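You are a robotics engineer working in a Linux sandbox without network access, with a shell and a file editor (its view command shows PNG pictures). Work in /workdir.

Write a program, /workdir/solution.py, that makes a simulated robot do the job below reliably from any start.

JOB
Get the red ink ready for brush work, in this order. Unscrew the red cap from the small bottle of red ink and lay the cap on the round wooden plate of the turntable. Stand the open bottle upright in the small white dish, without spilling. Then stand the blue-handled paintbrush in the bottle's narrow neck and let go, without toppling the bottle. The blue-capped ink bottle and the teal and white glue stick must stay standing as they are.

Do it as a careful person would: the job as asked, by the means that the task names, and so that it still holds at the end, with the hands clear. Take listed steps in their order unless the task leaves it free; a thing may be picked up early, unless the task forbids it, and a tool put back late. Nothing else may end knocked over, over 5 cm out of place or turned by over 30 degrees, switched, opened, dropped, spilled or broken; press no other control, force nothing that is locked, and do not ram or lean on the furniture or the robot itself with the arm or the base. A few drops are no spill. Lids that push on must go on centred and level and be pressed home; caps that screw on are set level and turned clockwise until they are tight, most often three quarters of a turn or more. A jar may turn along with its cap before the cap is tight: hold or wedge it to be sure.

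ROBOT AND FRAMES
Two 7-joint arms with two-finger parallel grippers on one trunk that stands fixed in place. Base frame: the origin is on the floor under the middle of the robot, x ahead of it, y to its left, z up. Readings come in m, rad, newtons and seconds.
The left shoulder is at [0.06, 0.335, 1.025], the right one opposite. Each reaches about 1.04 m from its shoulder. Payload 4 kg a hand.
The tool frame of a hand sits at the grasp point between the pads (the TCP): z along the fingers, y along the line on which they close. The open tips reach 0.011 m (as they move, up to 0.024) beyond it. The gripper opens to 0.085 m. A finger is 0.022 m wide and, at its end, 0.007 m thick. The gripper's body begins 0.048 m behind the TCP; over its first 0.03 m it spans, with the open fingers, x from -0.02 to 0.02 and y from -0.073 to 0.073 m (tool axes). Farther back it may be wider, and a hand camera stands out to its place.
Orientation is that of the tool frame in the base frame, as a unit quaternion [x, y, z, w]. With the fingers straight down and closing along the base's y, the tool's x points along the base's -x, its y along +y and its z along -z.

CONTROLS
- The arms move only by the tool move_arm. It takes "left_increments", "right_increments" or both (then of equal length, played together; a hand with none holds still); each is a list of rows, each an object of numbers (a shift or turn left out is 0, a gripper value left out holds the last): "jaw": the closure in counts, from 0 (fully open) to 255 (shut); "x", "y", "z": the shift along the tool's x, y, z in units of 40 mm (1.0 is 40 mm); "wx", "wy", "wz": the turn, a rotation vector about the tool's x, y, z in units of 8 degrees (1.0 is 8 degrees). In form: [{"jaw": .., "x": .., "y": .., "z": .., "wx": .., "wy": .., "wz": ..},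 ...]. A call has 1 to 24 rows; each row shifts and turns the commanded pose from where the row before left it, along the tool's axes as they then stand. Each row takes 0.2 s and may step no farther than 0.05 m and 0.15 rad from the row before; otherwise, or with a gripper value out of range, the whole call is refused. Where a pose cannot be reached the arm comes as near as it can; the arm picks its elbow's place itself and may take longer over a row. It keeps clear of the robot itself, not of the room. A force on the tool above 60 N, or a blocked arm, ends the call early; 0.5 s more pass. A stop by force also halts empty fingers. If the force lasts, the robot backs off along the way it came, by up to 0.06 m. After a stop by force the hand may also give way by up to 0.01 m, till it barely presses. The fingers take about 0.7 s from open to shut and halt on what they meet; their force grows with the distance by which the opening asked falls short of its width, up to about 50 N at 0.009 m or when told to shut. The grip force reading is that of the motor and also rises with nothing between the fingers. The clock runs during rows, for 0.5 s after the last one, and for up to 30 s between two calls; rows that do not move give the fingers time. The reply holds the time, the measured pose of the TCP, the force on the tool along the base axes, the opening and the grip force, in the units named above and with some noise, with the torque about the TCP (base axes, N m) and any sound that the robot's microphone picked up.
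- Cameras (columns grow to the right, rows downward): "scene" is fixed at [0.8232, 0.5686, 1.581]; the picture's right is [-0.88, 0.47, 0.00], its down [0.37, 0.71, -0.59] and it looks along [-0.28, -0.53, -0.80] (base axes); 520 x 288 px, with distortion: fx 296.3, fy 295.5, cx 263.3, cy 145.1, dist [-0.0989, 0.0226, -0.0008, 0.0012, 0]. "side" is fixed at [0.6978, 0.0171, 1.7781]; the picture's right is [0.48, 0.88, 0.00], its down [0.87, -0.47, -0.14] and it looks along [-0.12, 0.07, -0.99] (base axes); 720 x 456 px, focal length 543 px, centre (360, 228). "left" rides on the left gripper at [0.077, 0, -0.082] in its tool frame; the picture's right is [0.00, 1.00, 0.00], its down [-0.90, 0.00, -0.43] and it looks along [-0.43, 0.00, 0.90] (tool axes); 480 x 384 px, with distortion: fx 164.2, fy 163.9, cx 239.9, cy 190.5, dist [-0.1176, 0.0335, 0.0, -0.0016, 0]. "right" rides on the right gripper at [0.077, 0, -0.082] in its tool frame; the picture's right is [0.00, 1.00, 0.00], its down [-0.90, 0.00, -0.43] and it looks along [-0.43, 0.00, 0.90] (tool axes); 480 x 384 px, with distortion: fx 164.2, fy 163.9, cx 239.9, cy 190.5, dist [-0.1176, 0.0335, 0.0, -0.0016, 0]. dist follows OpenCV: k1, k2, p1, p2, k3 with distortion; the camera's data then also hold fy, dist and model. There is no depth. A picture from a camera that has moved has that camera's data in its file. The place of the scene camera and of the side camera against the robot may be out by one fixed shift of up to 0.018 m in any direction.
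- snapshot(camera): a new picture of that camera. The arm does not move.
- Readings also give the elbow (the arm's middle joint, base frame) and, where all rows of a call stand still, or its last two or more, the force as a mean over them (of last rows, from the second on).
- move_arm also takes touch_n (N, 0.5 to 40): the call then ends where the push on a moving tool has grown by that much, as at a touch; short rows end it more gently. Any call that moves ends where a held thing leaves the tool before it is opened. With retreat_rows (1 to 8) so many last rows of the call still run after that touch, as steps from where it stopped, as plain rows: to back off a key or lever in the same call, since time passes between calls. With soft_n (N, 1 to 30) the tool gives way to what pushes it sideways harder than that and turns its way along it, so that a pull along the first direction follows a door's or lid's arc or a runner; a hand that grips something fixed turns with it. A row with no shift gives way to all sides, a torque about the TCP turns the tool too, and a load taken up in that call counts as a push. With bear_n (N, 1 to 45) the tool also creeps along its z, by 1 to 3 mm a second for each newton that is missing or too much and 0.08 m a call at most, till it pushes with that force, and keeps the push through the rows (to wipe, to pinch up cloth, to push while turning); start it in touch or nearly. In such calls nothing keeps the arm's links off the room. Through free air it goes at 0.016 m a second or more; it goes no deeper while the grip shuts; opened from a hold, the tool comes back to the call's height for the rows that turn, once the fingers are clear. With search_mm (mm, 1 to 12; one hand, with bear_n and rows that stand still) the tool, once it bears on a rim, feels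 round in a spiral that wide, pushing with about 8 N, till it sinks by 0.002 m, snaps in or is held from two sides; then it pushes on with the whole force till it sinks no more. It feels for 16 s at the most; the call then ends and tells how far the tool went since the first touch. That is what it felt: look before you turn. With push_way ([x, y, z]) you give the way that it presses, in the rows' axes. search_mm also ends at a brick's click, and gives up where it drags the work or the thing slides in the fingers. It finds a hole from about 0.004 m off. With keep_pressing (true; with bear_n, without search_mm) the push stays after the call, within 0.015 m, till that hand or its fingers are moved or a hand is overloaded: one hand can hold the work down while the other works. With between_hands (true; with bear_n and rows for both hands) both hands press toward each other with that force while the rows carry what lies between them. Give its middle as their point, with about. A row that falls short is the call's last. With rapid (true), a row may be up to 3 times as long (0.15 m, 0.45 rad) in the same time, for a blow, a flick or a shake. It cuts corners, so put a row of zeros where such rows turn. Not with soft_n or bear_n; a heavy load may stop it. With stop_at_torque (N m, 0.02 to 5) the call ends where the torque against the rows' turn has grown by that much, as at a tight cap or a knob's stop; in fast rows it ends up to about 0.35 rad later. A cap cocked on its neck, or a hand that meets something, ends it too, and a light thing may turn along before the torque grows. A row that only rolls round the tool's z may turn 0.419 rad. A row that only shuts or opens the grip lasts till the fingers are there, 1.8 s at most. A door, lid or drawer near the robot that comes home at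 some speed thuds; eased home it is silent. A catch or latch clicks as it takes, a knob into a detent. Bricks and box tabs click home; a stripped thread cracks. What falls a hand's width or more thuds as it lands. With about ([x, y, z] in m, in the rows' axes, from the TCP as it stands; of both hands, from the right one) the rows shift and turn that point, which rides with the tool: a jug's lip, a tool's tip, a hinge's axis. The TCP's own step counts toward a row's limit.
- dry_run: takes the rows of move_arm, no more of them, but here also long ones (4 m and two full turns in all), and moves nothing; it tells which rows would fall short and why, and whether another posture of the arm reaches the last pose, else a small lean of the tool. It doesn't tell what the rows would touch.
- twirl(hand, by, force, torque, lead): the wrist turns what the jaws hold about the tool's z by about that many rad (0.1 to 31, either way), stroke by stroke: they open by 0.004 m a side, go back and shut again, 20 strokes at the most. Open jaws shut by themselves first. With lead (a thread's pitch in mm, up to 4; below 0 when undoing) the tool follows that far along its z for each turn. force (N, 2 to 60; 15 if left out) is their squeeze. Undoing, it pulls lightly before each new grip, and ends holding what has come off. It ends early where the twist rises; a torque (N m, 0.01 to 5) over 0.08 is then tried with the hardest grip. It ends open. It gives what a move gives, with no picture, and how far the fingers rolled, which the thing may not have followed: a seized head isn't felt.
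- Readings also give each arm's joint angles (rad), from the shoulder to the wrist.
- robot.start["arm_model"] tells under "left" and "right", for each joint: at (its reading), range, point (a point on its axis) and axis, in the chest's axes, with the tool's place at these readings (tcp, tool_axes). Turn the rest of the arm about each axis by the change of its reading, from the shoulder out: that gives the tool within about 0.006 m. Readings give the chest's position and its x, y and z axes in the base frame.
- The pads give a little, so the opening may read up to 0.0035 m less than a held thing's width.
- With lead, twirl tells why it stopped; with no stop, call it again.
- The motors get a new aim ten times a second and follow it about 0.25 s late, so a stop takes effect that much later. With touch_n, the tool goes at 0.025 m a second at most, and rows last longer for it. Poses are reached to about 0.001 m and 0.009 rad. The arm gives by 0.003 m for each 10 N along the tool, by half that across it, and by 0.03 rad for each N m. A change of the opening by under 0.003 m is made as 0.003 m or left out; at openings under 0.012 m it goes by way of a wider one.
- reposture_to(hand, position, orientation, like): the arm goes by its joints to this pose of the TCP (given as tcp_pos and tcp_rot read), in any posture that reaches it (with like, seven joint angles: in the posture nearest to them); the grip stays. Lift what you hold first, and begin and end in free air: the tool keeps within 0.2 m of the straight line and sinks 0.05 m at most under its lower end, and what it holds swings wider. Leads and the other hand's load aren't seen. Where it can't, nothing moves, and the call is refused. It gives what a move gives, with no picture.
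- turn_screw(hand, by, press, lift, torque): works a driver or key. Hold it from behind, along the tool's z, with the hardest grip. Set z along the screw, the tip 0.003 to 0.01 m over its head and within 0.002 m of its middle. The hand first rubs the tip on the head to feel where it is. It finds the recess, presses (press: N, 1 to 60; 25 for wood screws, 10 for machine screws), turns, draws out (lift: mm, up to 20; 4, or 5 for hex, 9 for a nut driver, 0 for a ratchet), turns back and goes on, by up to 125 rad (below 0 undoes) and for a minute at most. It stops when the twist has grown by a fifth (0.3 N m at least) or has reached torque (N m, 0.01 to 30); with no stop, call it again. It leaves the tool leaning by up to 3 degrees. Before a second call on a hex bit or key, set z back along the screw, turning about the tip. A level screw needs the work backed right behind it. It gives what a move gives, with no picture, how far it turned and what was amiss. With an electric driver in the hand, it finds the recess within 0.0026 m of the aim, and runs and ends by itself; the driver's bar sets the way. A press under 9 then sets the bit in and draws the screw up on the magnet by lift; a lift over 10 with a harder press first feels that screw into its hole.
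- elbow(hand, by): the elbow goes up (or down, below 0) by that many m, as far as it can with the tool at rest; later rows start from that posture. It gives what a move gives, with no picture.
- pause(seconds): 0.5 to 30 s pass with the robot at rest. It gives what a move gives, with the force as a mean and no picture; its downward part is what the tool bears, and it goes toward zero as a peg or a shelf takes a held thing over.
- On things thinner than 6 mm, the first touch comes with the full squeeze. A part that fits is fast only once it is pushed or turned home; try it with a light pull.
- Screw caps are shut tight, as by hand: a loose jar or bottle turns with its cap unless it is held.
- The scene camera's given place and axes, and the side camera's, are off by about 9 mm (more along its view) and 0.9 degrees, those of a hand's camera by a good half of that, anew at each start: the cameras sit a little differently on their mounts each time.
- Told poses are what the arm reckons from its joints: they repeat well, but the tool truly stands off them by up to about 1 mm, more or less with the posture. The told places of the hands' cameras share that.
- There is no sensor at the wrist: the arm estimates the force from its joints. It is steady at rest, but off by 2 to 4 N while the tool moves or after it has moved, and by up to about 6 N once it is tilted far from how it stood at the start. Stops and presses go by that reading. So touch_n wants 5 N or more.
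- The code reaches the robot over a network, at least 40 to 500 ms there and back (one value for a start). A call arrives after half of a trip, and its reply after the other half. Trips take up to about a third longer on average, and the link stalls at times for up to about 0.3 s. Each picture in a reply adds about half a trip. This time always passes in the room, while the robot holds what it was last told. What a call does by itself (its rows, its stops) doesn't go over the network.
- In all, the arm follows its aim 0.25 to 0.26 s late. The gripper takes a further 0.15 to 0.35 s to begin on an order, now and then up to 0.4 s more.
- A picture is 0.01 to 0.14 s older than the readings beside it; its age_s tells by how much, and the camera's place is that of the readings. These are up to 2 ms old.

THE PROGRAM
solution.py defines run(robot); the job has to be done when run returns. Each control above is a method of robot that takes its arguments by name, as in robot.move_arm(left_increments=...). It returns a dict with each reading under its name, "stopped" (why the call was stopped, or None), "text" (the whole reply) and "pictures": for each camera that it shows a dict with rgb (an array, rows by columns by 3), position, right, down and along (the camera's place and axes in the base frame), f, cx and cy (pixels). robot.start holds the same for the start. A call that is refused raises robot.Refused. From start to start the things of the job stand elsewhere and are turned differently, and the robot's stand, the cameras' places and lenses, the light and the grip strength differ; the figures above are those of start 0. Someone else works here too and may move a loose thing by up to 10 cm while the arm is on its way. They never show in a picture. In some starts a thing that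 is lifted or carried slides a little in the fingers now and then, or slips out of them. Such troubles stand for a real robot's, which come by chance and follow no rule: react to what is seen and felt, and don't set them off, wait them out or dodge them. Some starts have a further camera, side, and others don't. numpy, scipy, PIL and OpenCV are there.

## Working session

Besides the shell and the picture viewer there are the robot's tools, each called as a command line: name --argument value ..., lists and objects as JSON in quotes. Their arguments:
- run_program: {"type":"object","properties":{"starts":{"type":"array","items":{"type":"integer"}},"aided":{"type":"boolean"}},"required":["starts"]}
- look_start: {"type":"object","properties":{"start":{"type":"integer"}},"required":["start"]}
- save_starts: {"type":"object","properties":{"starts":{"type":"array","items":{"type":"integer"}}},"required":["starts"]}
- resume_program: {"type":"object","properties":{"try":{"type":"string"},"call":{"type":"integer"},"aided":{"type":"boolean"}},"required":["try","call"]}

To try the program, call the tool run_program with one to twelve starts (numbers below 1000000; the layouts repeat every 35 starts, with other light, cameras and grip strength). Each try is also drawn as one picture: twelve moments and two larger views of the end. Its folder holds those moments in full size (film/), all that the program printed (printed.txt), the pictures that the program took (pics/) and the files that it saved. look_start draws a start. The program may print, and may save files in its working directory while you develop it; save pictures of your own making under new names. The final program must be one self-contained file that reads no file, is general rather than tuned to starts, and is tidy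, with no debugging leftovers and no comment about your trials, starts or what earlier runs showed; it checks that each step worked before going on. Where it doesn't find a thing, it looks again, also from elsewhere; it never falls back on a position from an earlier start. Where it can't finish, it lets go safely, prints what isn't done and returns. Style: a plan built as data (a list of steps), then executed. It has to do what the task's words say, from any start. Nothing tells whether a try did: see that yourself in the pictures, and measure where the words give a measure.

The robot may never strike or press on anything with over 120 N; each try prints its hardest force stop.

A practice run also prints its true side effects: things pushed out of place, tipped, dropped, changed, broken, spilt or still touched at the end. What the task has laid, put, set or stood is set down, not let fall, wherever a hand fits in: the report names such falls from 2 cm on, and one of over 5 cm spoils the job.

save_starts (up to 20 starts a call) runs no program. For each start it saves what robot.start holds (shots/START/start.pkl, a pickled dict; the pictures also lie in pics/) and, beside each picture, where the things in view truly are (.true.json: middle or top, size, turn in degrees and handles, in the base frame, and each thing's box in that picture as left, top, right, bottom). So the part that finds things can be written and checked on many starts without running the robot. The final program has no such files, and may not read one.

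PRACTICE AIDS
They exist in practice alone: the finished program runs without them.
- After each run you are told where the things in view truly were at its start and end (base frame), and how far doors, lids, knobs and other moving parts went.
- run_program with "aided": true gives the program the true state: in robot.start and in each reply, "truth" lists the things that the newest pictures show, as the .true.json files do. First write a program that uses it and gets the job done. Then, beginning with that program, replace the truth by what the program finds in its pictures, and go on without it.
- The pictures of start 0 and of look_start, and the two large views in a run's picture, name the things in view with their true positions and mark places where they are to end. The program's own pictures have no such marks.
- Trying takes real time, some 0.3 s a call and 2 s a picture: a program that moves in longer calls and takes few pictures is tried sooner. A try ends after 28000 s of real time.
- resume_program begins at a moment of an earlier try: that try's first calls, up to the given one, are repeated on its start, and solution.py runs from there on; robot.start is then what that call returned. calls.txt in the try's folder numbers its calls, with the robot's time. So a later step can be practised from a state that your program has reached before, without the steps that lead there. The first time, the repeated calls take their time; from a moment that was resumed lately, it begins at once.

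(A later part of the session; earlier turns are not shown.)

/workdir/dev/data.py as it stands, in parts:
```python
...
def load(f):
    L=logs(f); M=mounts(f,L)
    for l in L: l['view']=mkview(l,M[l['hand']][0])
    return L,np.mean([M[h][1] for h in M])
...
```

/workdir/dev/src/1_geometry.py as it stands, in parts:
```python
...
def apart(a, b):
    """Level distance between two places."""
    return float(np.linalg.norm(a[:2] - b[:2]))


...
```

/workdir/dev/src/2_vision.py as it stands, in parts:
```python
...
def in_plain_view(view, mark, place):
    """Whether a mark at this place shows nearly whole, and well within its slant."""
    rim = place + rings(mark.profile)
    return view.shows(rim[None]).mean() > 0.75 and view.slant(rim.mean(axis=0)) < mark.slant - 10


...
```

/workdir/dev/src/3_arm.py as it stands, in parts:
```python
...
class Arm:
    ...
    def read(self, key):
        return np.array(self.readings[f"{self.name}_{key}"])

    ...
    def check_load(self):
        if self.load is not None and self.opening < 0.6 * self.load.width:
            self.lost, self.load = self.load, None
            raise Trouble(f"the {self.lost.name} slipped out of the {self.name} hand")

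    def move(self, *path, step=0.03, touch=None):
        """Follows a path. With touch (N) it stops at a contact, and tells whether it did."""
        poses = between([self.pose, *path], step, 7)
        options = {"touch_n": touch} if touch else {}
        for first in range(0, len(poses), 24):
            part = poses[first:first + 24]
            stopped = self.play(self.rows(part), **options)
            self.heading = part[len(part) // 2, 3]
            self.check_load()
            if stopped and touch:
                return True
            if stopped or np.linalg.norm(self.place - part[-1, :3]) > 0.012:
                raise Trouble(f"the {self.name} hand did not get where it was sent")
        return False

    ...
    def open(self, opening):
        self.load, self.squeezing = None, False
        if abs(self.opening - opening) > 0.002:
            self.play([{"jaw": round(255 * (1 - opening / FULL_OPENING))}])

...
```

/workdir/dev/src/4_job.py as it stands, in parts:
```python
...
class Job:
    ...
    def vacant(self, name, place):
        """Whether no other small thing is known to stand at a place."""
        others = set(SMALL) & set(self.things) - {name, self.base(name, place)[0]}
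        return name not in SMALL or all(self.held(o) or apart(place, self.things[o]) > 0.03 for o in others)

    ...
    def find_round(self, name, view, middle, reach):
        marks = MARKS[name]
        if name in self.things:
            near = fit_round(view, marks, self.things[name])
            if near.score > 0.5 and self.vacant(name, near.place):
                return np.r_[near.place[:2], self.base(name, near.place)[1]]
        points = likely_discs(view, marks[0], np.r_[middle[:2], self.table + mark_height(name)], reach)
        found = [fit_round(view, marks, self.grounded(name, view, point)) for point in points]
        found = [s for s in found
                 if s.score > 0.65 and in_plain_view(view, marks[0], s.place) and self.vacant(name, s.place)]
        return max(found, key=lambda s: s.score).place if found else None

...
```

run_program --starts '[18,19,20,21,22,23,24,25,27,28,29,30]' --aided true

```text
start 18: the program ran to its end; ended at 300 s after 210 calls; force stops 0; side effects: none; picture: runs/018_start18/film.png
truly, at the start (base frame, m): ink bottle middle [0.72, -0.05, 0.778], turned -90.0 degrees; turntable top [0.65, 0.33, 0.795], turned -90.0 degrees; mixing dish middle [0.663, 0.081, 0.765], turned 7.0 degrees; ink brush middle [0.67, -0.26, 0.755], turned -90.0 degrees; ink bottle middle [0.76, -0.16, 0.778], turned -90.0 degrees; glue stick middle [0.74, 0.198, 0.798], turned 38.0 degrees; ink bottle cap middle [0.76, -0.16, 0.803], turned -90.0 degrees; ink bottle cap middle [0.72, -0.05, 0.803], turned -90.0 degrees; turntable plate middle [0.65, 0.33, 0.788], turned to -0.0 degrees (shut 0.0, open 360.0); model turntable middle [0.65, 0.33, 0.765], turned -90.0 degrees
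truly, at the end (base frame, m): ink bottle middle [0.663, 0.078, 0.785], turned -93.0 degrees; turntable top [0.65, 0.33, 0.795], turned -90.0 degrees; mixing dish middle [0.663, 0.081, 0.765], turned 7.0 degrees; ink brush middle [0.679, 0.087, 0.849], turned -157.0 degrees; ink bottle middle [0.76, -0.16, 0.778], turned -90.0 degrees; glue stick middle [0.74, 0.198, 0.798], turned 38.0 degrees; ink bottle cap middle [0.652, 0.332, 0.801], turned -105.0 degrees; turntable plate middle [0.65, 0.33, 0.788], turned to 0.0 degrees (shut 0.0, open 360.0)
truly, parts that move: turntable plate turns from 0 (shut) to 360 (open) degrees: -0 at the start, -0 to -0 on the way, 0 at the end
While trying to stand the brush in the bottle's neck: the brush slipped out of the right hand.
The job is done.

start 19: the program ran to its end; ended at 329 s after 209 calls; force stops 0; side effects: none; picture: runs/018_start19/film.png
truly, at the start (base frame, m): ink bottle middle [0.72, -0.1, 0.778], turned -90.0 degrees; turntable top [0.65, 0.28, 0.795], turned -90.0 degrees; mixing dish middle [0.68, 0.021, 0.765], turned -23.0 degrees; ink brush middle [0.67, -0.31, 0.755], turned -90.0 degrees; ink bottle middle [0.76, -0.21, 0.778], turned -90.0 degrees; glue stick middle [0.61, 0.108, 0.798], turned 166.0 degrees; turntable plate middle [0.65, 0.28, 0.788], turned to -0.0 degrees (shut 0.0, open 360.0)
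truly, at the end (base frame, m): ink bottle middle [0.737, -0.011, 0.785], turned -64.0 degrees; turntable top [0.65, 0.28, 0.795], turned -90.0 degrees; mixing dish middle [0.737, -0.009, 0.765], turned -22.0 degrees; ink brush middle [0.753, -0.001, 0.849], turned -172.0 degrees; ink bottle middle [0.76, -0.21, 0.778], turned -90.0 degrees; glue stick middle [0.61, 0.108, 0.798], turned 166.0 degrees; ink bottle cap middle [0.652, 0.281, 0.801], turned -36.0 degrees; turntable plate middle [0.65, 0.28, 0.788], turned to -0.0 degrees (shut 0.0, open 360.0); ink bottle cap middle [0.76, -0.21, 0.803], turned -90.0 degrees
truly, parts that move: turntable plate turns from 0 (shut) to 360 (open) degrees: -0 at the start, -0 to -0 on the way, -0 at the end
The job is done.

start 20: the program ran to its end; ended at 388 s after 253 calls; force stops 0; side effects: none; picture: runs/018_start20/film.png
truly, at the start (base frame, m): ink bottle middle [0.72, -0.1, 0.778], turned -90.0 degrees; turntable top [0.65, 0.28, 0.795], turned -90.0 degrees; mixing dish middle [0.773, -0.005, 0.765], turned -60.0 degrees; ink brush middle [0.67, -0.31, 0.755], turned -90.0 degrees; ink bottle middle [0.76, -0.21, 0.778], turned -90.0 degrees; glue stick middle [0.614, 0.044, 0.798], turned -57.0 degrees; turntable plate middle [0.65, 0.28, 0.788], turned to -0.0 degrees (shut 0.0, open 360.0); ink bottle cap middle [0.76, -0.21, 0.803], turned -90.0 degrees; ink bottle cap middle [0.72, -0.1, 0.803], turned -90.0 degrees; model turntable middle [0.65, 0.28, 0.765], turned -90.0 degrees
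truly, at the end (base frame, m): ink bottle middle [0.734, 0.038, 0.785], turned -107.0 degrees; turntable top [0.65, 0.28, 0.795], turned -90.0 degrees; mixing dish middle [0.735, 0.038, 0.765], turned -59.0 degrees; ink brush middle [0.748, 0.05, 0.849], turned -160.0 degrees; ink bottle middle [0.76, -0.21, 0.778], turned -90.0 degrees; glue stick middle [0.614, 0.044, 0.798], turned -57.0 degrees; ink bottle cap middle [0.652, 0.282, 0.801], turned -63.0 degrees; turntable plate middle [0.65, 0.28, 0.788], turned to 0.4 degrees (shut 0.0, open 360.0); ink bottle cap middle [0.76, -0.21, 0.803], turned -90.0 degrees
truly, parts that move: turntable plate turns from 0 (shut) to 360 (open) degrees: -0 at the start, -0 to 0.4 on the way, 0.4 at the end
While trying to stand the red ink where both hands reach it: the closed bottle slipped out of the left hand.
While trying to stand the red ink where both hands reach it: the closed bottle slipped out of the left hand.
While trying to stand the brush in the bottle's neck: the brush slipped out of the right hand.
The job is done.

start 21: the program ran to its end; ended at 338 s after 239 calls; force stops 0; side effects: none; picture: runs/018_start21/film.png
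truly, at the start (base frame, m): ink bottle middle [0.72, -0.05, 0.778], turned -90.0 degrees; turntable top [0.65, 0.33, 0.795], turned -90.0 degrees; mixing dish middle [0.595, 0.071, 0.765], turned 81.0 degrees; ink brush middle [0.67, -0.26, 0.755], turned -90.0 degrees; ink bottle middle [0.76, -0.16, 0.778], turned -90.0 degrees; glue stick middle [0.764, 0.41, 0.798], turned -178.0 degrees; ink bottle cap middle [0.76, -0.16, 0.803], turned -90.0 degrees; ink bottle cap middle [0.72, -0.05, 0.803], turned -90.0 degrees; turntable plate middle [0.65, 0.33, 0.788], turned to -0.0 degrees (shut 0.0, open 360.0); model turntable middle [0.65, 0.33, 0.765], turned -90.0 degrees
truly, at the end (base frame, m): ink bottle middle [0.597, 0.07, 0.785], turned -96.0 degrees; turntable top [0.65, 0.33, 0.795], turned -92.0 degrees; mixing dish middle [0.595, 0.071, 0.765], turned 81.0 degrees; ink brush middle [0.612, 0.079, 0.849], turned 179.0 degrees; ink bottle middle [0.76, -0.16, 0.778], turned -90.0 degrees; glue stick middle [0.764, 0.41, 0.798], turned -178.0 degrees; ink bottle cap middle [0.652, 0.333, 0.801], turned -41.0 degrees; turntable plate middle [0.65, 0.33, 0.788], turned to -1.9 degrees (shut 0.0, open 360.0)
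truly, parts that move: turntable plate turns from 0 (shut) to 360 (open) degrees: -0 at the start, -1.9 to -0 on the way, -1.9 at the end
While trying to stand the brush in the bottle's neck: the brush slipped out of the right hand.
The job is done.

start 22: the program ran to its end; ended at 296 s after 208 calls; force stops 0; side effects: none; picture: runs/018_start22/film.png
truly, at the start (base frame, m): ink bottle middle [0.72, -0.05, 0.778], turned -90.0 degrees; turntable top [0.65, 0.33, 0.795], turned -90.0 degrees; mixing dish middle [0.757, 0.174, 0.765], turned -96.0 degrees; ink brush middle [0.67, -0.26, 0.755], turned -90.0 degrees; ink bottle middle [0.76, -0.16, 0.778], turned -90.0 degrees; glue stick middle [0.636, 0.132, 0.798], turned -33.0 degrees; ink bottle cap middle [0.76, -0.16, 0.803], turned -90.0 degrees; ink bottle cap middle [0.72, -0.05, 0.803], turned -90.0 degrees; turntable plate middle [0.65, 0.33, 0.788], turned to -0.0 degrees (shut 0.0, open 360.0); model turntable middle [0.65, 0.33, 0.765], turned -90.0 degrees
truly, at the end (base frame, m): ink bottle middle [0.758, 0.172, 0.785], turned -93.0 degrees; turntable top [0.65, 0.33, 0.795], turned -90.0 degrees; mixing dish middle [0.757, 0.174, 0.765], turned -96.0 degrees; ink brush middle [0.774, 0.183, 0.849], turned -174.0 degrees; ink bottle middle [0.76, -0.16, 0.778], turned -90.0 degrees; glue stick middle [0.636, 0.132, 0.798], turned -33.0 degrees; ink bottle cap middle [0.652, 0.33, 0.801], turned -31.0 degrees; turntable plate middle [0.65, 0.33, 0.788], turned to 0.4 degrees (shut 0.0, open 360.0)
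truly, parts that move: turntable plate turns from 0 (shut) to 360 (open) degrees: -0 at the start, -0 to 0.4 on the way, 0.4 at the end
The job is done.

start 23: the program ran to its end; ended at 427 s after 216 calls; force stops 0; side effects: none; picture: runs/018_start23/film.png
truly, at the start (base frame, m): ink bottle middle [0.72, 0.0, 0.778], turned -90.0 degrees; turntable top [0.65, 0.38, 0.795], turned -90.0 degrees; mixing dish middle [0.757, 0.207, 0.765], turned 132.0 degrees; ink brush middle [0.67, -0.21, 0.755], turned -90.0 degrees; ink bottle middle [0.76, -0.11, 0.778], turned -90.0 degrees; glue stick middle [0.57, 0.206, 0.798], turned 1.0 degrees; turntable plate middle [0.65, 0.38, 0.788], turned to -0.0 degrees (shut 0.0, open 360.0); ink bottle cap middle [0.76, -0.11, 0.803], turned -90.0 degrees; ink bottle cap middle [0.72, 0.0, 0.803], turned -90.0 degrees; model turntable middle [0.65, 0.38, 0.765], turned -90.0 degrees
truly, at the end (base frame, m): ink bottle middle [0.757, 0.205, 0.785], turned -93.0 degrees; turntable top [0.65, 0.38, 0.795], turned -90.0 degrees; mixing dish middle [0.757, 0.207, 0.765], turned 132.0 degrees; ink brush middle [0.774, 0.214, 0.849], turned 179.0 degrees; ink bottle middle [0.76, -0.11, 0.778], turned -90.0 degrees; glue stick middle [0.57, 0.206, 0.798], turned 1.0 degrees; ink bottle cap middle [0.65, 0.38, 0.801], turned -25.0 degrees; turntable plate middle [0.65, 0.38, 0.788], turned to -0.0 degrees (shut 0.0, open 360.0); model turntable middle [0.65, 0.38, 0.765], turned -90.0 degrees
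truly, parts that move: turntable plate turns from 0 (shut) to 360 (open) degrees: -0 at the start, -0 to -0 on the way, -0 at the end
The job is done.

start 24: the program ran to its end; ended at 349 s after 209 calls; force stops 0; side effects: none; picture: runs/018_start24/film.png
truly, at the start (base frame, m): ink bottle middle [0.67, -0.05, 0.778], turned -90.0 degrees; turntable top [0.6, 0.33, 0.795], turned -90.0 degrees; mixing dish middle [0.541, 0.126, 0.765], turned -65.0 degrees; ink brush middle [0.62, -0.26, 0.755], turned -90.0 degrees; ink bottle middle [0.71, -0.16, 0.778], turned -90.0 degrees; glue stick middle [0.522, 0.219, 0.798], turned -14.0 degrees; ink bottle cap middle [0.71, -0.16, 0.803], turned -90.0 degrees; ink bottle cap middle [0.67, -0.05, 0.803], turned -90.0 degrees; turntable plate middle [0.6, 0.33, 0.788], turned to -0.0 degrees (shut 0.0, open 360.0); model turntable middle [0.6, 0.33, 0.765], turned -90.0 degrees
truly, at the end (base frame, m): ink bottle middle [0.544, 0.126, 0.785], turned -52.0 degrees; turntable top [0.6, 0.33, 0.795], turned -90.0 degrees; mixing dish middle [0.541, 0.126, 0.765], turned -65.0 degrees; ink brush middle [0.559, 0.136, 0.849], turned 164.0 degrees; ink bottle middle [0.71, -0.16, 0.778], turned -90.0 degrees; glue stick middle [0.522, 0.219, 0.798], turned -14.0 degrees; ink bottle cap middle [0.601, 0.334, 0.801], turned -32.0 degrees; turntable plate middle [0.6, 0.33, 0.788], turned to 0.1 degrees (shut 0.0, open 360.0); ink bottle cap middle [0.71, -0.16, 0.803], turned -90.0 degrees
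truly, parts that move: turntable plate turns from 0 (shut) to 360 (open) degrees: -0 at the start, -0 to 0.1 on the way, 0.1 at the end
The job is done.

start 25: the program ran to its end; ended at 343 s after 228 calls; force stops 0; side effects: mixing dish was pushed out of place; picture: runs/018_start25/film.png
truly, at the start (base frame, m): ink bottle middle [0.72, -0.1, 0.778], turned -90.0 degrees; turntable top [0.65, 0.28, 0.795], turned -90.0 degrees; mixing dish middle [0.748, 0.024, 0.765], turned -31.0 degrees; ink brush middle [0.67, -0.31, 0.755], turned -90.0 degrees; ink bottle middle [0.76, -0.21, 0.778], turned -90.0 degrees; glue stick middle [0.593, 0.094, 0.798], turned -50.0 degrees; turntable plate middle [0.65, 0.28, 0.788], turned to -0.0 degrees (shut 0.0, open 360.0); model turntable middle [0.65, 0.28, 0.765], turned -90.0 degrees; ink bottle cap middle [0.72, -0.1, 0.803], turned -90.0 degrees; ink bottle cap middle [0.76, -0.21, 0.803], turned -90.0 degrees
truly, at the end (base frame, m): ink bottle middle [0.792, -0.012, 0.785], turned -104.0 degrees; turntable top [0.65, 0.28, 0.795], turned -90.0 degrees; mixing dish middle [0.791, -0.011, 0.765], turned -29.0 degrees; ink brush middle [0.808, -0.003, 0.849], turned -178.0 degrees; ink bottle middle [0.76, -0.21, 0.778], turned -90.0 degrees; glue stick middle [0.593, 0.094, 0.798], turned -50.0 degrees; ink bottle cap middle [0.651, 0.281, 0.801], turned -47.0 degrees; turntable plate middle [0.65, 0.28, 0.788], turned to -0.0 degrees (shut 0.0, open 360.0); ink bottle cap middle [0.76, -0.21, 0.803], turned -90.0 degrees
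truly, parts that move: turntable plate turns from 0 (shut) to 360 (open) degrees: -0 at the start, -0 to -0 on the way, -0 at the end
While trying to stand the open bottle in the dish: the open bottle slipped out of the left hand.
The job is done.

start 27: the program ran to its end; ended at 336 s after 227 calls; force stops 0; side effects: none; picture: runs/018_start27/film.png
truly, at the start (base frame, m): ink bottle middle [0.77, 0.0, 0.778], turned -90.0 degrees; turntable top [0.7, 0.38, 0.795], turned -90.0 degrees; mixing dish middle [0.641, 0.134, 0.765], turned 149.0 degrees; ink brush middle [0.72, -0.21, 0.755], turned -90.0 degrees; ink bottle middle [0.81, -0.11, 0.778], turned -90.0 degrees; glue stick middle [0.765, 0.152, 0.798], turned 118.0 degrees; turntable plate middle [0.7, 0.38, 0.788], turned to -0.0 degrees (shut 0.0, open 360.0)
truly, at the end (base frame, m): ink bottle middle [0.641, 0.132, 0.785], turned -86.0 degrees; turntable top [0.7, 0.38, 0.795], turned -90.0 degrees; mixing dish middle [0.641, 0.134, 0.765], turned 149.0 degrees; ink brush middle [0.657, 0.142, 0.849], turned -174.0 degrees; ink bottle middle [0.81, -0.11, 0.778], turned -90.0 degrees; glue stick middle [0.765, 0.152, 0.798], turned 118.0 degrees; ink bottle cap middle [0.703, 0.386, 0.801], turned -30.0 degrees; turntable plate middle [0.7, 0.38, 0.788], turned to -0.5 degrees (shut 0.0, open 360.0)
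truly, parts that move: turntable plate turns from 0 (shut) to 360 (open) degrees: -0 at the start, -0.5 to -0 on the way, -0.5 at the end
While trying to stand the open bottle in the dish: the left hand did not get where it was sent.
While trying to stand the open bottle in the dish: the open bottle slipped out of the left hand.
The job is done.

start 28: the program ran to its end; ended at 314 s after 198 calls; force stops 0; side effects: none; picture: runs/018_start28/film.png
truly, at the start (base frame, m): ink bottle middle [0.72, -0.05, 0.778], turned -90.0 degrees; turntable top [0.65, 0.33, 0.795], turned -90.0 degrees; mixing dish middle [0.667, 0.165, 0.765], turned 138.0 degrees; ink brush middle [0.67, -0.26, 0.755], turned -90.0 degrees; ink bottle middle [0.76, -0.16, 0.778], turned -90.0 degrees; glue stick middle [0.763, 0.436, 0.798], turned 9.0 degrees; turntable plate middle [0.65, 0.33, 0.788], turned to -0.0 degrees (shut 0.0, open 360.0); ink bottle cap middle [0.72, -0.05, 0.803], turned -90.0 degrees
truly, at the end (base frame, m): ink bottle middle [0.668, 0.163, 0.785], turned -112.0 degrees; turntable top [0.65, 0.33, 0.795], turned -90.0 degrees; mixing dish middle [0.667, 0.165, 0.765], turned 138.0 degrees; ink brush middle [0.684, 0.174, 0.849], turned -171.0 degrees; ink bottle middle [0.76, -0.16, 0.778], turned -90.0 degrees; glue stick middle [0.763, 0.436, 0.798], turned 9.0 degrees; ink bottle cap middle [0.651, 0.328, 0.801], turned -31.0 degrees; turntable plate middle [0.65, 0.33, 0.788], turned to -0.0 degrees (shut 0.0, open 360.0)
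truly, parts that move: turntable plate turns from 0 (shut) to 360 (open) degrees: -0 at the start, -0 to -0 on the way, -0 at the end
The job is done.

start 29: the program ran to its end; ended at 258 s after 251 calls; force stops 0; side effects: none; picture: runs/018_start29/film.png
truly, at the start (base frame, m): ink bottle middle [0.67, 0.0, 0.778], turned -90.0 degrees; turntable top [0.6, 0.38, 0.795], turned -90.0 degrees; mixing dish middle [0.65, 0.158, 0.765], turned -174.0 degrees; ink brush middle [0.62, -0.21, 0.755], turned -90.0 degrees; ink bottle middle [0.71, -0.11, 0.778], turned -90.0 degrees; glue stick middle [0.495, 0.158, 0.798], turned -147.0 degrees; turntable plate middle [0.6, 0.38, 0.788], turned to -0.0 degrees (shut 0.0, open 360.0); ink bottle cap middle [0.67, 0.0, 0.803], turned -90.0 degrees; model turntable middle [0.6, 0.38, 0.765], turned -90.0 degrees; ink bottle cap middle [0.71, -0.11, 0.803], turned -90.0 degrees
truly, at the end (base frame, m): ink bottle middle [0.65, 0.157, 0.785], turned -87.0 degrees; turntable top [0.6, 0.38, 0.795], turned -90.0 degrees; mixing dish middle [0.65, 0.158, 0.765], turned -174.0 degrees; ink brush middle [0.666, 0.166, 0.849], turned -176.0 degrees; ink bottle middle [0.71, -0.11, 0.778], turned -90.0 degrees; glue stick middle [0.495, 0.158, 0.798], turned -147.0 degrees; ink bottle cap middle [0.601, 0.382, 0.801], turned -36.0 degrees; turntable plate middle [0.6, 0.38, 0.788], turned to -0.1 degrees (shut 0.0, open 360.0)
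truly, parts that move: turntable plate turns from 0 (shut) to 360 (open) degrees: -0 at the start, -0.1 to -0 on the way, -0.1 at the end
The job is done.

start 30: the program ran to its end; ended at 327 s after 212 calls; force stops 0; side effects: none; picture: runs/018_start30/film.png
truly, at the start (base frame, m): ink bottle middle [0.72, 0.0, 0.778], turned -90.0 degrees; turntable top [0.65, 0.38, 0.795], turned -90.0 degrees; mixing dish middle [0.699, 0.156, 0.765], turned -82.0 degrees; ink brush middle [0.67, -0.21, 0.755], turned -90.0 degrees; ink bottle middle [0.76, -0.11, 0.778], turned -90.0 degrees; glue stick middle [0.562, 0.223, 0.798], turned 91.0 degrees; turntable plate middle [0.65, 0.38, 0.788], turned to -0.0 degrees (shut 0.0, open 360.0); model turntable middle [0.65, 0.38, 0.765], turned -90.0 degrees; ink bottle cap middle [0.72, 0.0, 0.803], turned -90.0 degrees; ink bottle cap middle [0.76, -0.11, 0.803], turned -90.0 degrees
truly, at the end (base frame, m): ink bottle middle [0.701, 0.155, 0.785], turned -89.0 degrees; turntable top [0.65, 0.38, 0.795], turned -89.0 degrees; mixing dish middle [0.699, 0.156, 0.765], turned -82.0 degrees; ink brush middle [0.717, 0.165, 0.849], turned -167.0 degrees; ink bottle middle [0.76, -0.11, 0.778], turned -90.0 degrees; glue stick middle [0.562, 0.223, 0.798], turned 91.0 degrees; ink bottle cap middle [0.649, 0.381, 0.801], turned -27.0 degrees; turntable plate middle [0.65, 0.38, 0.788], turned to 0.6 degrees (shut 0.0, open 360.0)
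truly, parts that move: turntable plate turns from 0 (shut) to 360 (open) degrees: -0 at the start, -0 to 0.6 on the way, 0.6 at the end
The job is done.
```

```bash
cd /workdir; echo ---25; cut -c1-170 runs/018_start25/debug.txt | sed -n '1,200p' | grep -v "shut left 0.031"; echo ---27; cut -c1-170 runs/018_start27/debug.txt | grep -v "shut left 0.031" | sed -n '12,200p'
```

```text
---25
   located table 0.7489 {'closed bottle': [0.6, 0.0], 'blue bottle': [-0.5, 0.0], 'dish': [0.6, -0.1], 'glue stick': [0.7, -0.7], 'plate': [-0.2, 0.5], 'brush': [-1.9, 0.
   note 10 stays<as_planned<close_in<take<pick_up<bring_bottl closed bottle seen upd err [ 0.6  0.  -1.1] 
   note 11 stays<as_planned<close_in<take<pick_up<bring_bottl closed bottle seen upd err [ 0.6  0.  -1.1] 
   T 12 set_down<bring_bottle<attempt red [0.632, -0.053, 0.793] -91.0 0
   T 12 set_down<bring_bottle<attempt cap [0.632, -0.053, 0.818] -91.0 0
   stop left move<feel_toward<set_down<bring_bottle<attempt [ 0.6274 -0.0481  0.8178] [-0.5  0.1  0. ] stopped in row 8 (left hand): TOUCH
   T 13 stays<set_down<bring_bottle<attempt red [0.633, -0.053, 0.778] -91.0 0
   T 13 stays<set_down<bring_bottle<attempt cap [0.633, -0.053, 0.803] -91.0 0
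   note 13 stays<set_down<bring_bottle<attempt closed bottle seen upd err [ 0.3  0.9 -1.1] 
   note 14 stays<as_planned<close_in<take<unscrew_cap<attempt closed bottle seen upd err [ 0.3  0.1 -1.1] 
   note 15 stays<as_planned<close_in<take<unscrew_cap<attempt closed bottle seen upd err [ 0.7  0.1 -1.1] 
   shut right 0.0407 [ 0.627  -0.061   0.7741 49.8485 65.9466] [-2.9  0.8  1.6] 119.5
   T 16 set_down<lay_cap<attempt cap [0.65, 0.281, 0.822] -47.0 0
   T 16 set_down<lay_cap<attempt dish [0.738, -0.025, 0.765] -31.0 0
   note 16 set_down<lay_cap<attempt plate seen upd err [ 1.   0.9 -1.1] 
   stop left move<feel_toward<set_down<lay_cap<attempt [0.6507 0.2807 0.8187] [ 0.1 -0.9  0.8] stopped in row 9 (left hand): TOUCH
   T 17 stays<set_down<lay_cap<attempt cap [0.651, 0.281, 0.801] -47.0 0
   note 17 stays<set_down<lay_cap<attempt cap seen upd err [-0.4 -0.9 -0.6] 
   note 18 refresh<stays<as_planned<close_in<take<pick_up<sta dish seen upd err [-0.4 -0.1 -1.1] 
   note 18 stays<as_planned<close_in<take<pick_up<stand_bottl open bottle seen upd err [ 0.4  0.4 -1.1] 
   note 19 stays<as_planned<close_in<take<pick_up<stand_bottl open bottle seen upd err [ 0.4  0.4 -1.1] 
   shut left 0.0405 [  0.6282  -0.0487   0.7857 -33.7947  19.8999] [-0.5 -0.1 -1. ] 238.9
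   stop left move<travel<set_down<stand_bottle<attempt [ 0.7207 -0.0251  0.8326] [ 0.2 -1.   0.1] stopped in row 10 (left hand): the held thing left the tool
While trying to stand the open bottle in the dish: the open bottle slipped out of the left hand.
   T 20 watch<search_views<seek<regroup<attempt red [0.727, -0.022, 0.778] -107.0 0
   T 20 watch<search_views<seek<regroup<attempt dish [0.791, -0.011, 0.765] -29.0 0
   note 20 refresh<seek<regroup<attempt dish seen upd err [-0.4  0.9 -1.1] 
   note 20 seek<regroup<attempt open bottle seen upd err [ 0.9 -0.8 -1.1] 
   note 21 stays<as_planned<close_in<take<pick_up<stand_bottl open bottle seen upd err [ 0.5 -0.4 -1.1] 
   note 22 stays<as_planned<close_in<take<pick_up<stand_bottl open bottle seen upd err [ 0.9 -0.4 -1.1] 
   shut left 0.0407 [ 0.7196 -0.0234  0.7847 11.9438 28.042 ] [ 0.  -0.4 -2.9] 261.8
   T 23 set_down<stand_bottle<attempt red [0.79, -0.011, 0.819] -105.0 0
   note 23 set_down<stand_bottle<attempt dish seen upd err [ 1.6  0.5 -1.1] 
   stop left move<feel_toward<set_down<stand_bottle<attempt [ 0.7842 -0.0132  0.7916] [ 0.3 -0.4 -2.6] stopped in row 14 (left hand): TOUCH
   T 24 stays<set_down<stand_bottle<attempt red [0.792, -0.012, 0.785] -104.0 0
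   note 24 stays<set_down<stand_bottle<attempt open bottle seen upd err [ 0.2  0.3 -1.1] 
   note 25 stays<as_planned<close_in<take_brush<stand_brush<a brush seen upd err [ 1.7  0.2 -0.6] 
   note 26 stays<as_planned<close_in<take_brush<stand_brush<a brush seen upd err [ 1.8  0.1 -0.6] 
   stop right move<feel_toward<take_brush<stand_brush<attempt [ 0.6412 -0.3111  0.7761] [-1.6 -1.   2.8] stopped in row 7 (right hand): TOUCH
   shut right 0.0088 [ 0.6413 -0.311   0.7773  3.3295 35.2831] [-1.2 -1.2  2.6] 296.1
   T 27 see_held_brush<aim_brush<stand_brush<att brush [0.8, -0.008, 0.93] -172.0 5
   held 27 (array([-0.6, -0.4, -0.1]), array([0.4, 0.5, 1.5]))
   note 27 aim_brush<stand_brush<attempt open bottle seen  err [ 0.2  0.3 -1.1] 
   note 27 aim_brush<stand_brush<attempt dish seen  err [ 1.6  0.5 -1.1] 
   stop right move<feel_toward<stand_brush<attempt [ 0.7777 -0.0208  0.8891] [-2.5  1.5  2.4] stopped in row 5 (right hand): TOUCH
   T 28 stand_brush<attempt brush [0.795, -0.011, 0.856] -173.0 5
   held 28 (array([-1.6, -0.9,  2.2]), array([0.7, 1.3, 3.2]))
   T 29 stand_brush<attempt brush [0.808, -0.003, 0.849] -178.0 22
   note 29 stand_brush<attempt brush seen upd err [-15.8  -8.7   7.9] BAD
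   note 30 withdraw<attempt brush seen  err [-15.8  -8.7   7.9] BAD
   note 30 withdraw<attempt dish seen  err [ 1.6  0.5 -1.1] 
   note 31 withdraw<attempt cap seen  err [-0.4 -0.9 -0.6] 
   note 31 withdraw<attempt plate seen  err [ 1.   0.9 -1.1] 
The job is done.
---27
   shut right 0.04 [ 0.6751  0.0278  0.7759 40.5093 66.1635] [ 0.4  0.5 -3.3] 119.5
   T 16 set_down<lay_cap<attempt cap [0.703, 0.38, 0.818] -29.0 5
   note 16 set_down<lay_cap<attempt plate seen upd err [1.6 0.  0.3] 
   stop left move<feel_toward<set_down<lay_cap<attempt [0.7019 0.38   0.8245] [0.5 0.9 0.5] stopped in row 8 (left hand): TOUCH
   stop left move<feel_toward<set_down<lay_cap<attempt [0.7024 0.3801 0.8244] [-0.6  0.   0.2] stopped in row 3 (left hand): TOUCH
   T 17 stays<set_down<lay_cap<attempt cap [0.703, 0.386, 0.801] -30.0 0
   note 17 stays<set_down<lay_cap<attempt cap seen upd err [ 0.2 -1.6  0.8] 
   note 18 stays<as_planned<close_in<take<pick_up<stand_bottl open bottle seen upd err [-1.2  0.1  0.3] 
   note 19 stays<as_planned<close_in<take<pick_up<stand_bottl open bottle seen upd err [-0.8  0.1  0.3] 
   shut left 0.0408 [  0.6785   0.0381   0.7869 -25.7489  20.0298] [ 0.3 -0.2  0.4] 240.2
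   stop left move<travel<set_down<stand_bottle<attempt [0.6595 0.0816 0.8276] [-0.6 -0.7 -0.5] stopped in row 6 (left hand): the held thing left the tool
While trying to stand the open bottle in the dish: the left hand did not get where it was sent.
While trying to stand the open bottle in the dish: the open bottle slipped out of the left hand.
   T 20 watch<search_views<seek<regroup<attempt red [0.679, 0.058, 0.778] -90.0 0
   note 20 refresh<seek<regroup<attempt open bottle seen upd err [-2.6 -0.2  0.3] 
   note 20 seek<regroup<attempt open bottle seen upd err [-2.6 -0.2  0.3] 
   note 21 stays<as_planned<close_in<take<pick_up<stand_bottl open bottle seen upd err [-1.  -0.2  0.3] 
   note 22 stays<as_planned<close_in<take<pick_up<stand_bottl open bottle seen upd err [-1.  -0.2  0.3] 
   shut left 0.0405 [  0.6727   0.0617   0.7871 -44.08    19.9065] [-0.4 -1.  -0.7] 264.3
   T 23 set_down<stand_bottle<attempt red [0.641, 0.134, 0.819] -86.0 1
   note 23 set_down<stand_bottle<attempt dish seen upd err [-0.3 -0.4  0.3] 
   stop left move<feel_toward<set_down<stand_bottle<attempt [0.6352 0.137  0.7941] [-1.2 -0.6 -0.2] stopped in row 14 (left hand): TOUCH
   T 24 stays<set_down<stand_bottle<attempt red [0.641, 0.132, 0.785] -86.0 0
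   note 24 stays<set_down<stand_bottle<attempt open bottle seen upd err [-0.7  0.4  0.3] 
   note 25 stays<as_planned<close_in<take_brush<stand_brush<a brush seen upd err [ 0.8 -0.4  0.8] 
   note 26 stays<as_planned<close_in<take_brush<stand_brush<a brush seen upd err [ 0.3 -0.4  0.8] 
   stop right move<feel_toward<take_brush<stand_brush<attempt [ 0.6898 -0.2123  0.776 ] [ 0.  -1.6 -0.4] stopped in row 7 (right hand): TOUCH
   shut right 0.0085 [ 0.69   -0.2122  0.7769  3.1873 35.0623] [ 0.5  1.4 -2.3] 294.6
   T 27 see_held_brush<aim_brush<stand_brush<att brush [0.648, 0.136, 0.93] -173.0 6
   held 27 (array([-1.9, -0.9, -3. ]), array([-0.4, -0. , -0.3]))
   note 27 aim_brush<stand_brush<attempt open bottle seen  err [-0.7  0.4  0.3] 
   note 27 aim_brush<stand_brush<attempt dish seen  err [-0.3 -0.4  0.3] 
   stop right move<feel_toward<stand_brush<attempt [0.6261 0.1247 0.8895] [-2.6  0.1 -2.9] stopped in row 6 (right hand): TOUCH
   T 28 stand_brush<attempt brush [0.644, 0.135, 0.856] -173.0 4
   held 28 (array([1.6, 0.9, 4.2]), array([-0.4, -0.4,  3.3]))
   T 29 stand_brush<attempt brush [0.657, 0.142, 0.849] -174.0 22
   note 29 stand_brush<attempt brush seen upd err [-16.7  -9.6   9.3] BAD
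   note 30 withdraw<attempt brush seen  err [-16.7  -9.6   9.3] BAD
   note 30 withdraw<attempt dish seen  err [-0.3 -0.4  0.3] 
   note 31 withdraw<attempt cap seen  err [ 0.2 -1.6  0.8] 
   note 31 withdraw<attempt plate seen  err [1.6 0.  0.3] 
The job is done.
```

```bash
cd /workdir && grep -E "BAD|UNSEEN|located|held .* None" runs/018_start*/debug.txt | cut -c10-220
```

```text
start18/debug.txt:   located table 0.7487 {'closed bottle': [-0.2, -0.5], 'blue bottle': [-1.0, 0.1], 'dish': [0.4, 0.6], 'glue stick': [-0.4, -0.4], 'plate': [0.3, 0.2], 'brush': [-2.4, -0.7]}
start18/debug.txt:   note 19 refresh<stays<as_planned<close_in<take<pick_up<sta blue bottle seen upd err [-17.8  24.1  -1.3] BAD
start18/debug.txt:   note 29 stand_brush<attempt brush seen upd err [-15.6  -7.8   7.7] BAD
start18/debug.txt:   note 30 withdraw<attempt brush seen  err [-15.6  -7.8   7.7] BAD
start19/debug.txt:   located table 0.7492 {'closed bottle': [0.1, -1.0], 'blue bottle': [0.4, -0.8], 'dish': [0.1, -0.6], 'glue stick': [0.3, -1.2], 'plate': [-0.8, -1.8], 'brush': [-2.3, -0.8]}
start19/debug.txt:   note 27 stand_brush<attempt brush seen upd err [-15.9  -9.2   8.2] BAD
start19/debug.txt:   note 28 withdraw<attempt brush seen  err [-15.9  -9.2   8.2] BAD
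start20/debug.txt:   located table 0.7490 {'closed bottle': [-0.5, 0.5], 'blue bottle': [-1.4, 1.0], 'dish': [-0.7, 0.2], 'glue stick': [-0.3, 0.3], 'plate': [-1.1, 1.1], 'brush': [-3.1, 0.0]}
start20/debug.txt:   note 20 refresh<stays<as_planned<close_in<take<pick_up<sta blue bottle seen upd err [-15.4  22.2  -1. ] BAD
start20/debug.txt:   note 31 stand_brush<attempt brush seen upd err [-10.7 -13.4   8. ] BAD
start20/debug.txt:   note 32 withdraw<attempt brush seen  err [-10.7 -13.4   8. ] BAD
start21/debug.txt:   located table 0.7509 {'closed bottle': [-1.1, -0.3], 'blue bottle': [-1.6, 1.2], 'dish': [0.2, 0.3], 'glue stick': [0.5, -2.1], 'plate': [-0.7, 0.5], 'brush': [-2.4, 0.5]}
start21/debug.txt:   note 31 stand_brush<attempt brush seen upd err [-15.2 -10.5   9.9] BAD
start21/debug.txt:   note 32 withdraw<attempt brush seen  err [-15.2 -10.5   9.9] BAD
start22/debug.txt:   located table 0.7496 {'closed bottle': [-0.8, 0.7], 'blue bottle': [-2.1, 1.4], 'dish': [-0.6, 0.3], 'glue stick': [-0.2, 0.1], 'plate': [-1.7, -1.3], 'brush': [-2.9, 0.4]}
start22/debug.txt:   note 26 stand_brush<attempt brush seen upd err [-15.6  -9.9   8.6] BAD
start22/debug.txt:   note 27 withdraw<attempt brush seen  err [-15.6  -9.9   8.6] BAD
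start23/debug.txt:   located table 0.7493 {'closed bottle': [-1.8, -0.7], 'blue bottle': [-1.8, -0.3], 'dish': [-1.9, -0.8], 'glue stick': [-1.9, -1.1], 'brush': [-2.7, -0.4]}
start23/debug.txt:   note 10 seek<survey<attempt plate UNSEEN  err None 
start23/debug.txt:   note 28 stand_brush<attempt brush seen upd err [-18.5  -9.8   8.3] BAD
start23/debug.txt:   note 29 withdraw<attempt brush seen  err [-18.5  -9.8   8.3] BAD
start24/debug.txt:   located table 0.7500 {'closed bottle': [-0.5, 0.9], 'blue bottle': [-0.1, 1.4], 'dish': [1.3, 1.1], 'glue stick': [1.2, 0.4], 'plate': [-1.3, -1.5], 'brush': [1.3, 0.9]}
start24/debug.txt:   note 26 stand_brush<attempt brush seen upd err [-15.5  -9.7   9. ] BAD
start24/debug.txt:   note 27 withdraw<attempt brush seen  err [-15.5  -9.7   9. ] BAD
start25/debug.txt:   located table 0.7489 {'closed bottle': [0.6, 0.0], 'blue bottle': [-0.5, 0.0], 'dish': [0.6, -0.1], 'glue stick': [0.7, -0.7], 'plate': [-0.2, 0.5], 'brush': [-1.9, 0.1]}
start25/debug.txt:   note 29 stand_brush<attempt brush seen upd err [-15.8  -8.7   7.9] BAD
start25/debug.txt:   note 30 withdraw<attempt brush seen  err [-15.8  -8.7   7.9] BAD
start27/debug.txt:   located table 0.7503 {'closed bottle': [-0.8, -0.3], 'blue bottle': [-0.5, -0.7], 'dish': [-0.3, -0.0], 'glue stick': [-0.4, -1.0], 'plate': [2.0, -4.4], 'brush': [-1.3, 0.3]}
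start27/debug.txt:   note 29 stand_brush<attempt brush seen upd err [-16.7  -9.6   9.3] BAD
start27/debug.txt:   note 30 withdraw<attempt brush seen  err [-16.7  -9.6   9.3] BAD
start28/debug.txt:   located table 0.7492 {'closed bottle': [-0.3, 0.0], 'blue bottle': [-0.4, -0.6], 'dish': [-0.1, -0.1], 'glue stick': [-1.4, -4.1], 'plate': [-0.8, -1.2], 'brush': [-2.7, -0.6]}
start28/debug.txt:   note 26 stand_brush<attempt brush seen upd err [-16.3 -10.7   8.2] BAD
start28/debug.txt:   note 27 withdraw<attempt brush seen  err [-16.3 -10.7   8.2] BAD
start29/debug.txt:   located table 0.7487 {'closed bottle': [-0.7, -0.1], 'blue bottle': [-1.2, -0.8], 'dish': [-0.5, 0.9], 'glue stick': [-1.1, 1.3], 'plate': [-1.4, 0.6], 'brush': [-4.9, -1.0]}
start29/debug.txt:   note 22 stand_brush<attempt brush seen upd err [-16.5  -9.1   7.7] BAD
start29/debug.txt:   note 23 withdraw<attempt brush seen  err [-16.5  -9.1   7.7] BAD
start30/debug.txt:   located table 0.7476 {'closed bottle': [-0.0, 0.6], 'blue bottle': [0.6, -0.0], 'dish': [-0.4, 1.4], 'glue stick': [-0.6, 0.8], 'brush': [-2.9, -0.8]}
start30/debug.txt:   note 10 seek<survey<attempt plate UNSEEN  err None 
start30/debug.txt:   note 28 stand_brush<attempt brush seen upd err [-17.6  -8.4   6.6] BAD
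start30/debug.txt:   note 29 withdraw<attempt brush seen  err [-17.6  -8.4   6.6] BAD
```

```bash
cd /workdir && grep -E "left the tool|T [0-9]+ .* (dish|glue stick|blue|plate) \[" runs/01[3-8]_start*/debug.txt | cut -c6-175; echo; sed -n '1,22p' runs/018_start20/debug.txt | cut -c1-170; grep -A8 "brush slipped" runs/018_start{18,20,21}/debug.txt | grep " T " | cut -c1-150
```

```text
014_start12/debug.txt:   stop left move<travel<set_down<stand_bottle [ 0.6194 -0.008   0.8281] [ 1.7 -1.4 -0.1] stopped in row 6 (left hand): the held thing left the tool
014_start9/debug.txt:   stop right move<lift<take_brush<stand_brush [ 0.6388 -0.2602  0.8068] [-1.   2.  -0.6] stopped in row 4 (right hand): the held thing left the tool
015_start10/debug.txt:   T 16 take<unscrew_cap dish [0.67, 0.038, 0.765] 6.0 0
018_start18/debug.txt:   stop right move<lift<take_brush<stand_brush<attempt [ 0.6402 -0.2625  0.8053] [ 1.  -1.8 -3.9] stopped in row 4 (right hand): the held thing left
018_start19/debug.txt:   T 15 stays<as_planned<close_in<take<unscrew_c dish [0.737, -0.009, 0.765] -22.0 0
018_start20/debug.txt:   stop left move<travel<set_down<bring_bottle<attempt [ 0.6474 -0.0598  0.834 ] [-0.6 -1.1 -0.8] stopped in row 6 (left hand): the held thing left 
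018_start20/debug.txt:   T 15 watch<search_views<seek<regroup<attempt dish [0.735, 0.038, 0.765] -59.0 0
018_start20/debug.txt:   stop right move<lift<take_brush<stand_brush<attempt [ 0.6413 -0.3118  0.8074] [-0.4  1.   0.5] stopped in row 4 (right hand): the held thing left
018_start21/debug.txt:   stop right move<travel<aim_brush<stand_brush<attempt [ 0.6357 -0.2426  0.8155] [-2.5 -2.5 -1.1] stopped in row 2 (right hand): the held thing lef
018_start25/debug.txt:   T 16 set_down<lay_cap<attempt dish [0.738, -0.025, 0.765] -31.0 0
018_start25/debug.txt:   stop left move<travel<set_down<stand_bottle<attempt [ 0.7207 -0.0251  0.8326] [ 0.2 -1.   0.1] stopped in row 10 (left hand): the held thing left
018_start25/debug.txt:   T 20 watch<search_views<seek<regroup<attempt dish [0.791, -0.011, 0.765] -29.0 0
018_start27/debug.txt:   stop left move<travel<set_down<stand_bottle<attempt [0.6595 0.0816 0.8276] [-0.6 -0.7 -0.5] stopped in row 6 (left hand): the held thing left the

   located table 0.7490 {'closed bottle': [-0.5, 0.5], 'blue bottle': [-1.4, 1.0], 'dish': [-0.7, 0.2], 'glue stick': [-0.3, 0.3], 'plate': [-1.1, 1.1], 'brush': [-3.1, 0
   note 10 stays<as_planned<close_in<take<pick_up<bring_bottl closed bottle seen upd err [-0.5  0.5 -1. ] 
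   note 11 stays<as_planned<close_in<take<pick_up<bring_bottl closed bottle seen upd err [-0.1  0.1 -1. ] 
   shut left 0.0312 [  0.7133  -0.0956   0.819  -33.4592  25.2064] [ 0.9  0.  -0.1] 89.2
   stop left move<travel<set_down<bring_bottle<attempt [ 0.6474 -0.0598  0.834 ] [-0.6 -1.1 -0.8] stopped in row 6 (left hand): the held thing left the tool
While trying to stand the red ink where both hands reach it: the closed bottle slipped out of the left hand.
   T 12 watch<search_views<seek<regroup<attempt red [0.679, -0.077, 0.778] -98.0 0
   T 12 watch<search_views<seek<regroup<attempt cap [0.679, -0.077, 0.803] -98.0 0
   note 12 refresh<seek<regroup<attempt closed bottle seen upd err [ 0.2  0.4 -1. ] 
   note 12 seek<regroup<attempt closed bottle seen upd err [ 0.2  0.4 -1. ] 
   note 13 stays<as_planned<close_in<take<pick_up<bring_bottl closed bottle seen upd err [ 0.2  0.4 -1. ] 
   note 14 stays<as_planned<close_in<take<pick_up<bring_bottl closed bottle seen upd err [ 0.2  0.  -1. ] 
   shut left 0.0316 [  0.6725  -0.0722   0.8184 -33.6639  24.9456] [ 1.1 -1.1  2.1] 113.9
While trying to stand the red ink where both hands reach it: the closed bottle slipped out of the left hand.
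   T 15 watch<search_views<seek<regroup<attempt red [0.631, -0.054, 0.778] -107.0 0
   T 15 watch<search_views<seek<regroup<attempt cap [0.631, -0.054, 0.803] -107.0 0
   T 15 watch<search_views<seek<regroup<attempt dish [0.735, 0.038, 0.765] -59.0 0
   note 15 refresh<seek<regroup<attempt dish seen upd err [-0.5 -0.2 -1. ] 
   note 15 seek<regroup<attempt closed bottle seen upd err [-0.6  1.1 -1. ] 
   note 16 stays<as_planned<close_in<take<unscrew_cap<attempt closed bottle seen upd err [-0.6  0.7 -1. ] 
   note 17 stays<as_planned<close_in<take<unscrew_cap<attempt closed bottle seen upd err [-1.   0.3 -1. ] 
   stop right move<feel_toward<take<unscrew_cap<attempt [ 0.6111 -0.0757  0.7823] [-4.4 -0.9 -1.7] stopped in row 7 (right hand): TOUCH
runs/018_start18/debug.txt-   T 24 watch<search_views<seek<regroup<attempt brush [0.667, -0.261, 0.755] -90.0 91
runs/018_start18/debug.txt-   T 27 see_held_brush<aim_brush<stand_brush<att brush [0.67, 0.084, 0.934] -174.0 5
runs/018_start20/debug.txt-   T 26 watch<search_views<seek<regroup<attempt brush [0.667, -0.305, 0.755] 97.0 91
runs/018_start20/debug.txt-   T 29 see_held_brush<aim_brush<stand_brush<att brush [0.745, 0.04, 0.933] -128.0 5
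runs/018_start21/debug.txt-   T 26 watch<search_views<seek<regroup<attempt brush [0.657, -0.25, 0.755] -96.0 91
runs/018_start21/debug.txt-   T 29 see_held_brush<aim_brush<stand_brush<att brush [0.606, 0.074, 0.932] -172.0 5
```

```bash
cd /workdir/dev && python3 - <<'EOF'
def sub(f,a,b):
    s=open(f).read(); assert s.count(a)==1,(f,a,s.count(a)); open(f,'w').write(s.replace(a,b))
sub('src/3_arm.py','''        if self.load is not None and self.opening < 0.6 * self.load.width:
''','''        if self.load and self.opening < 0.6 * self.load.width:
''')
sub('src/3_arm.py','''            self.heading = part[len(part) // 2, 3]
            self.check_load()
''','''            self.heading = part[len(part) // 2, 3]
            if stopped and self.load and not touch:
                self.readings.update(self.robot.pause(seconds=1))   # emptied fingers take a moment to close
            self.check_load()
''')
sub('src/4_job.py','''            if near.score > 0.5 and self.vacant(name, near.place):
''','''            credible = apart(near.place, self.things[name]) < 0.01 or in_plain_view(view, marks[0], near.place)
            if near.score > 0.5 and credible and self.vacant(name, near.place):
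''')
EOF
grep -n "left the tool" ../runs/018_start27/calls.txt | cut -c1-400; sed -n '150,175p' ../runs/018_start27/calls.txt | cut -c1-200
```

```text
150 238.2 s move_arm
151 240.2 s move_arm
152 241.5 s move_arm
153 241.6 s dry_run
154 241.9 s dry_run
155 243.6 s move_arm
156 243.8 s dry_run
157 244.0 s dry_run
158 245.8 s move_arm
159 247.4 s move_arm
160 248.7 s move_arm
161 249.0 s dry_run
162 249.2 s dry_run
163 250.4 s move_arm
164 251.3 s move_arm
165 251.5 s snapshot
166 252.0 s dry_run
167 252.2 s dry_run
168 254.0 s move_arm
169 255.3 s move_arm
170 255.5 s snapshot
171 258.0 s move_arm
172 258.2 s snapshot
173 259.3 s move_arm
174 262.4 s move_arm
175 264.3 s move_arm
```

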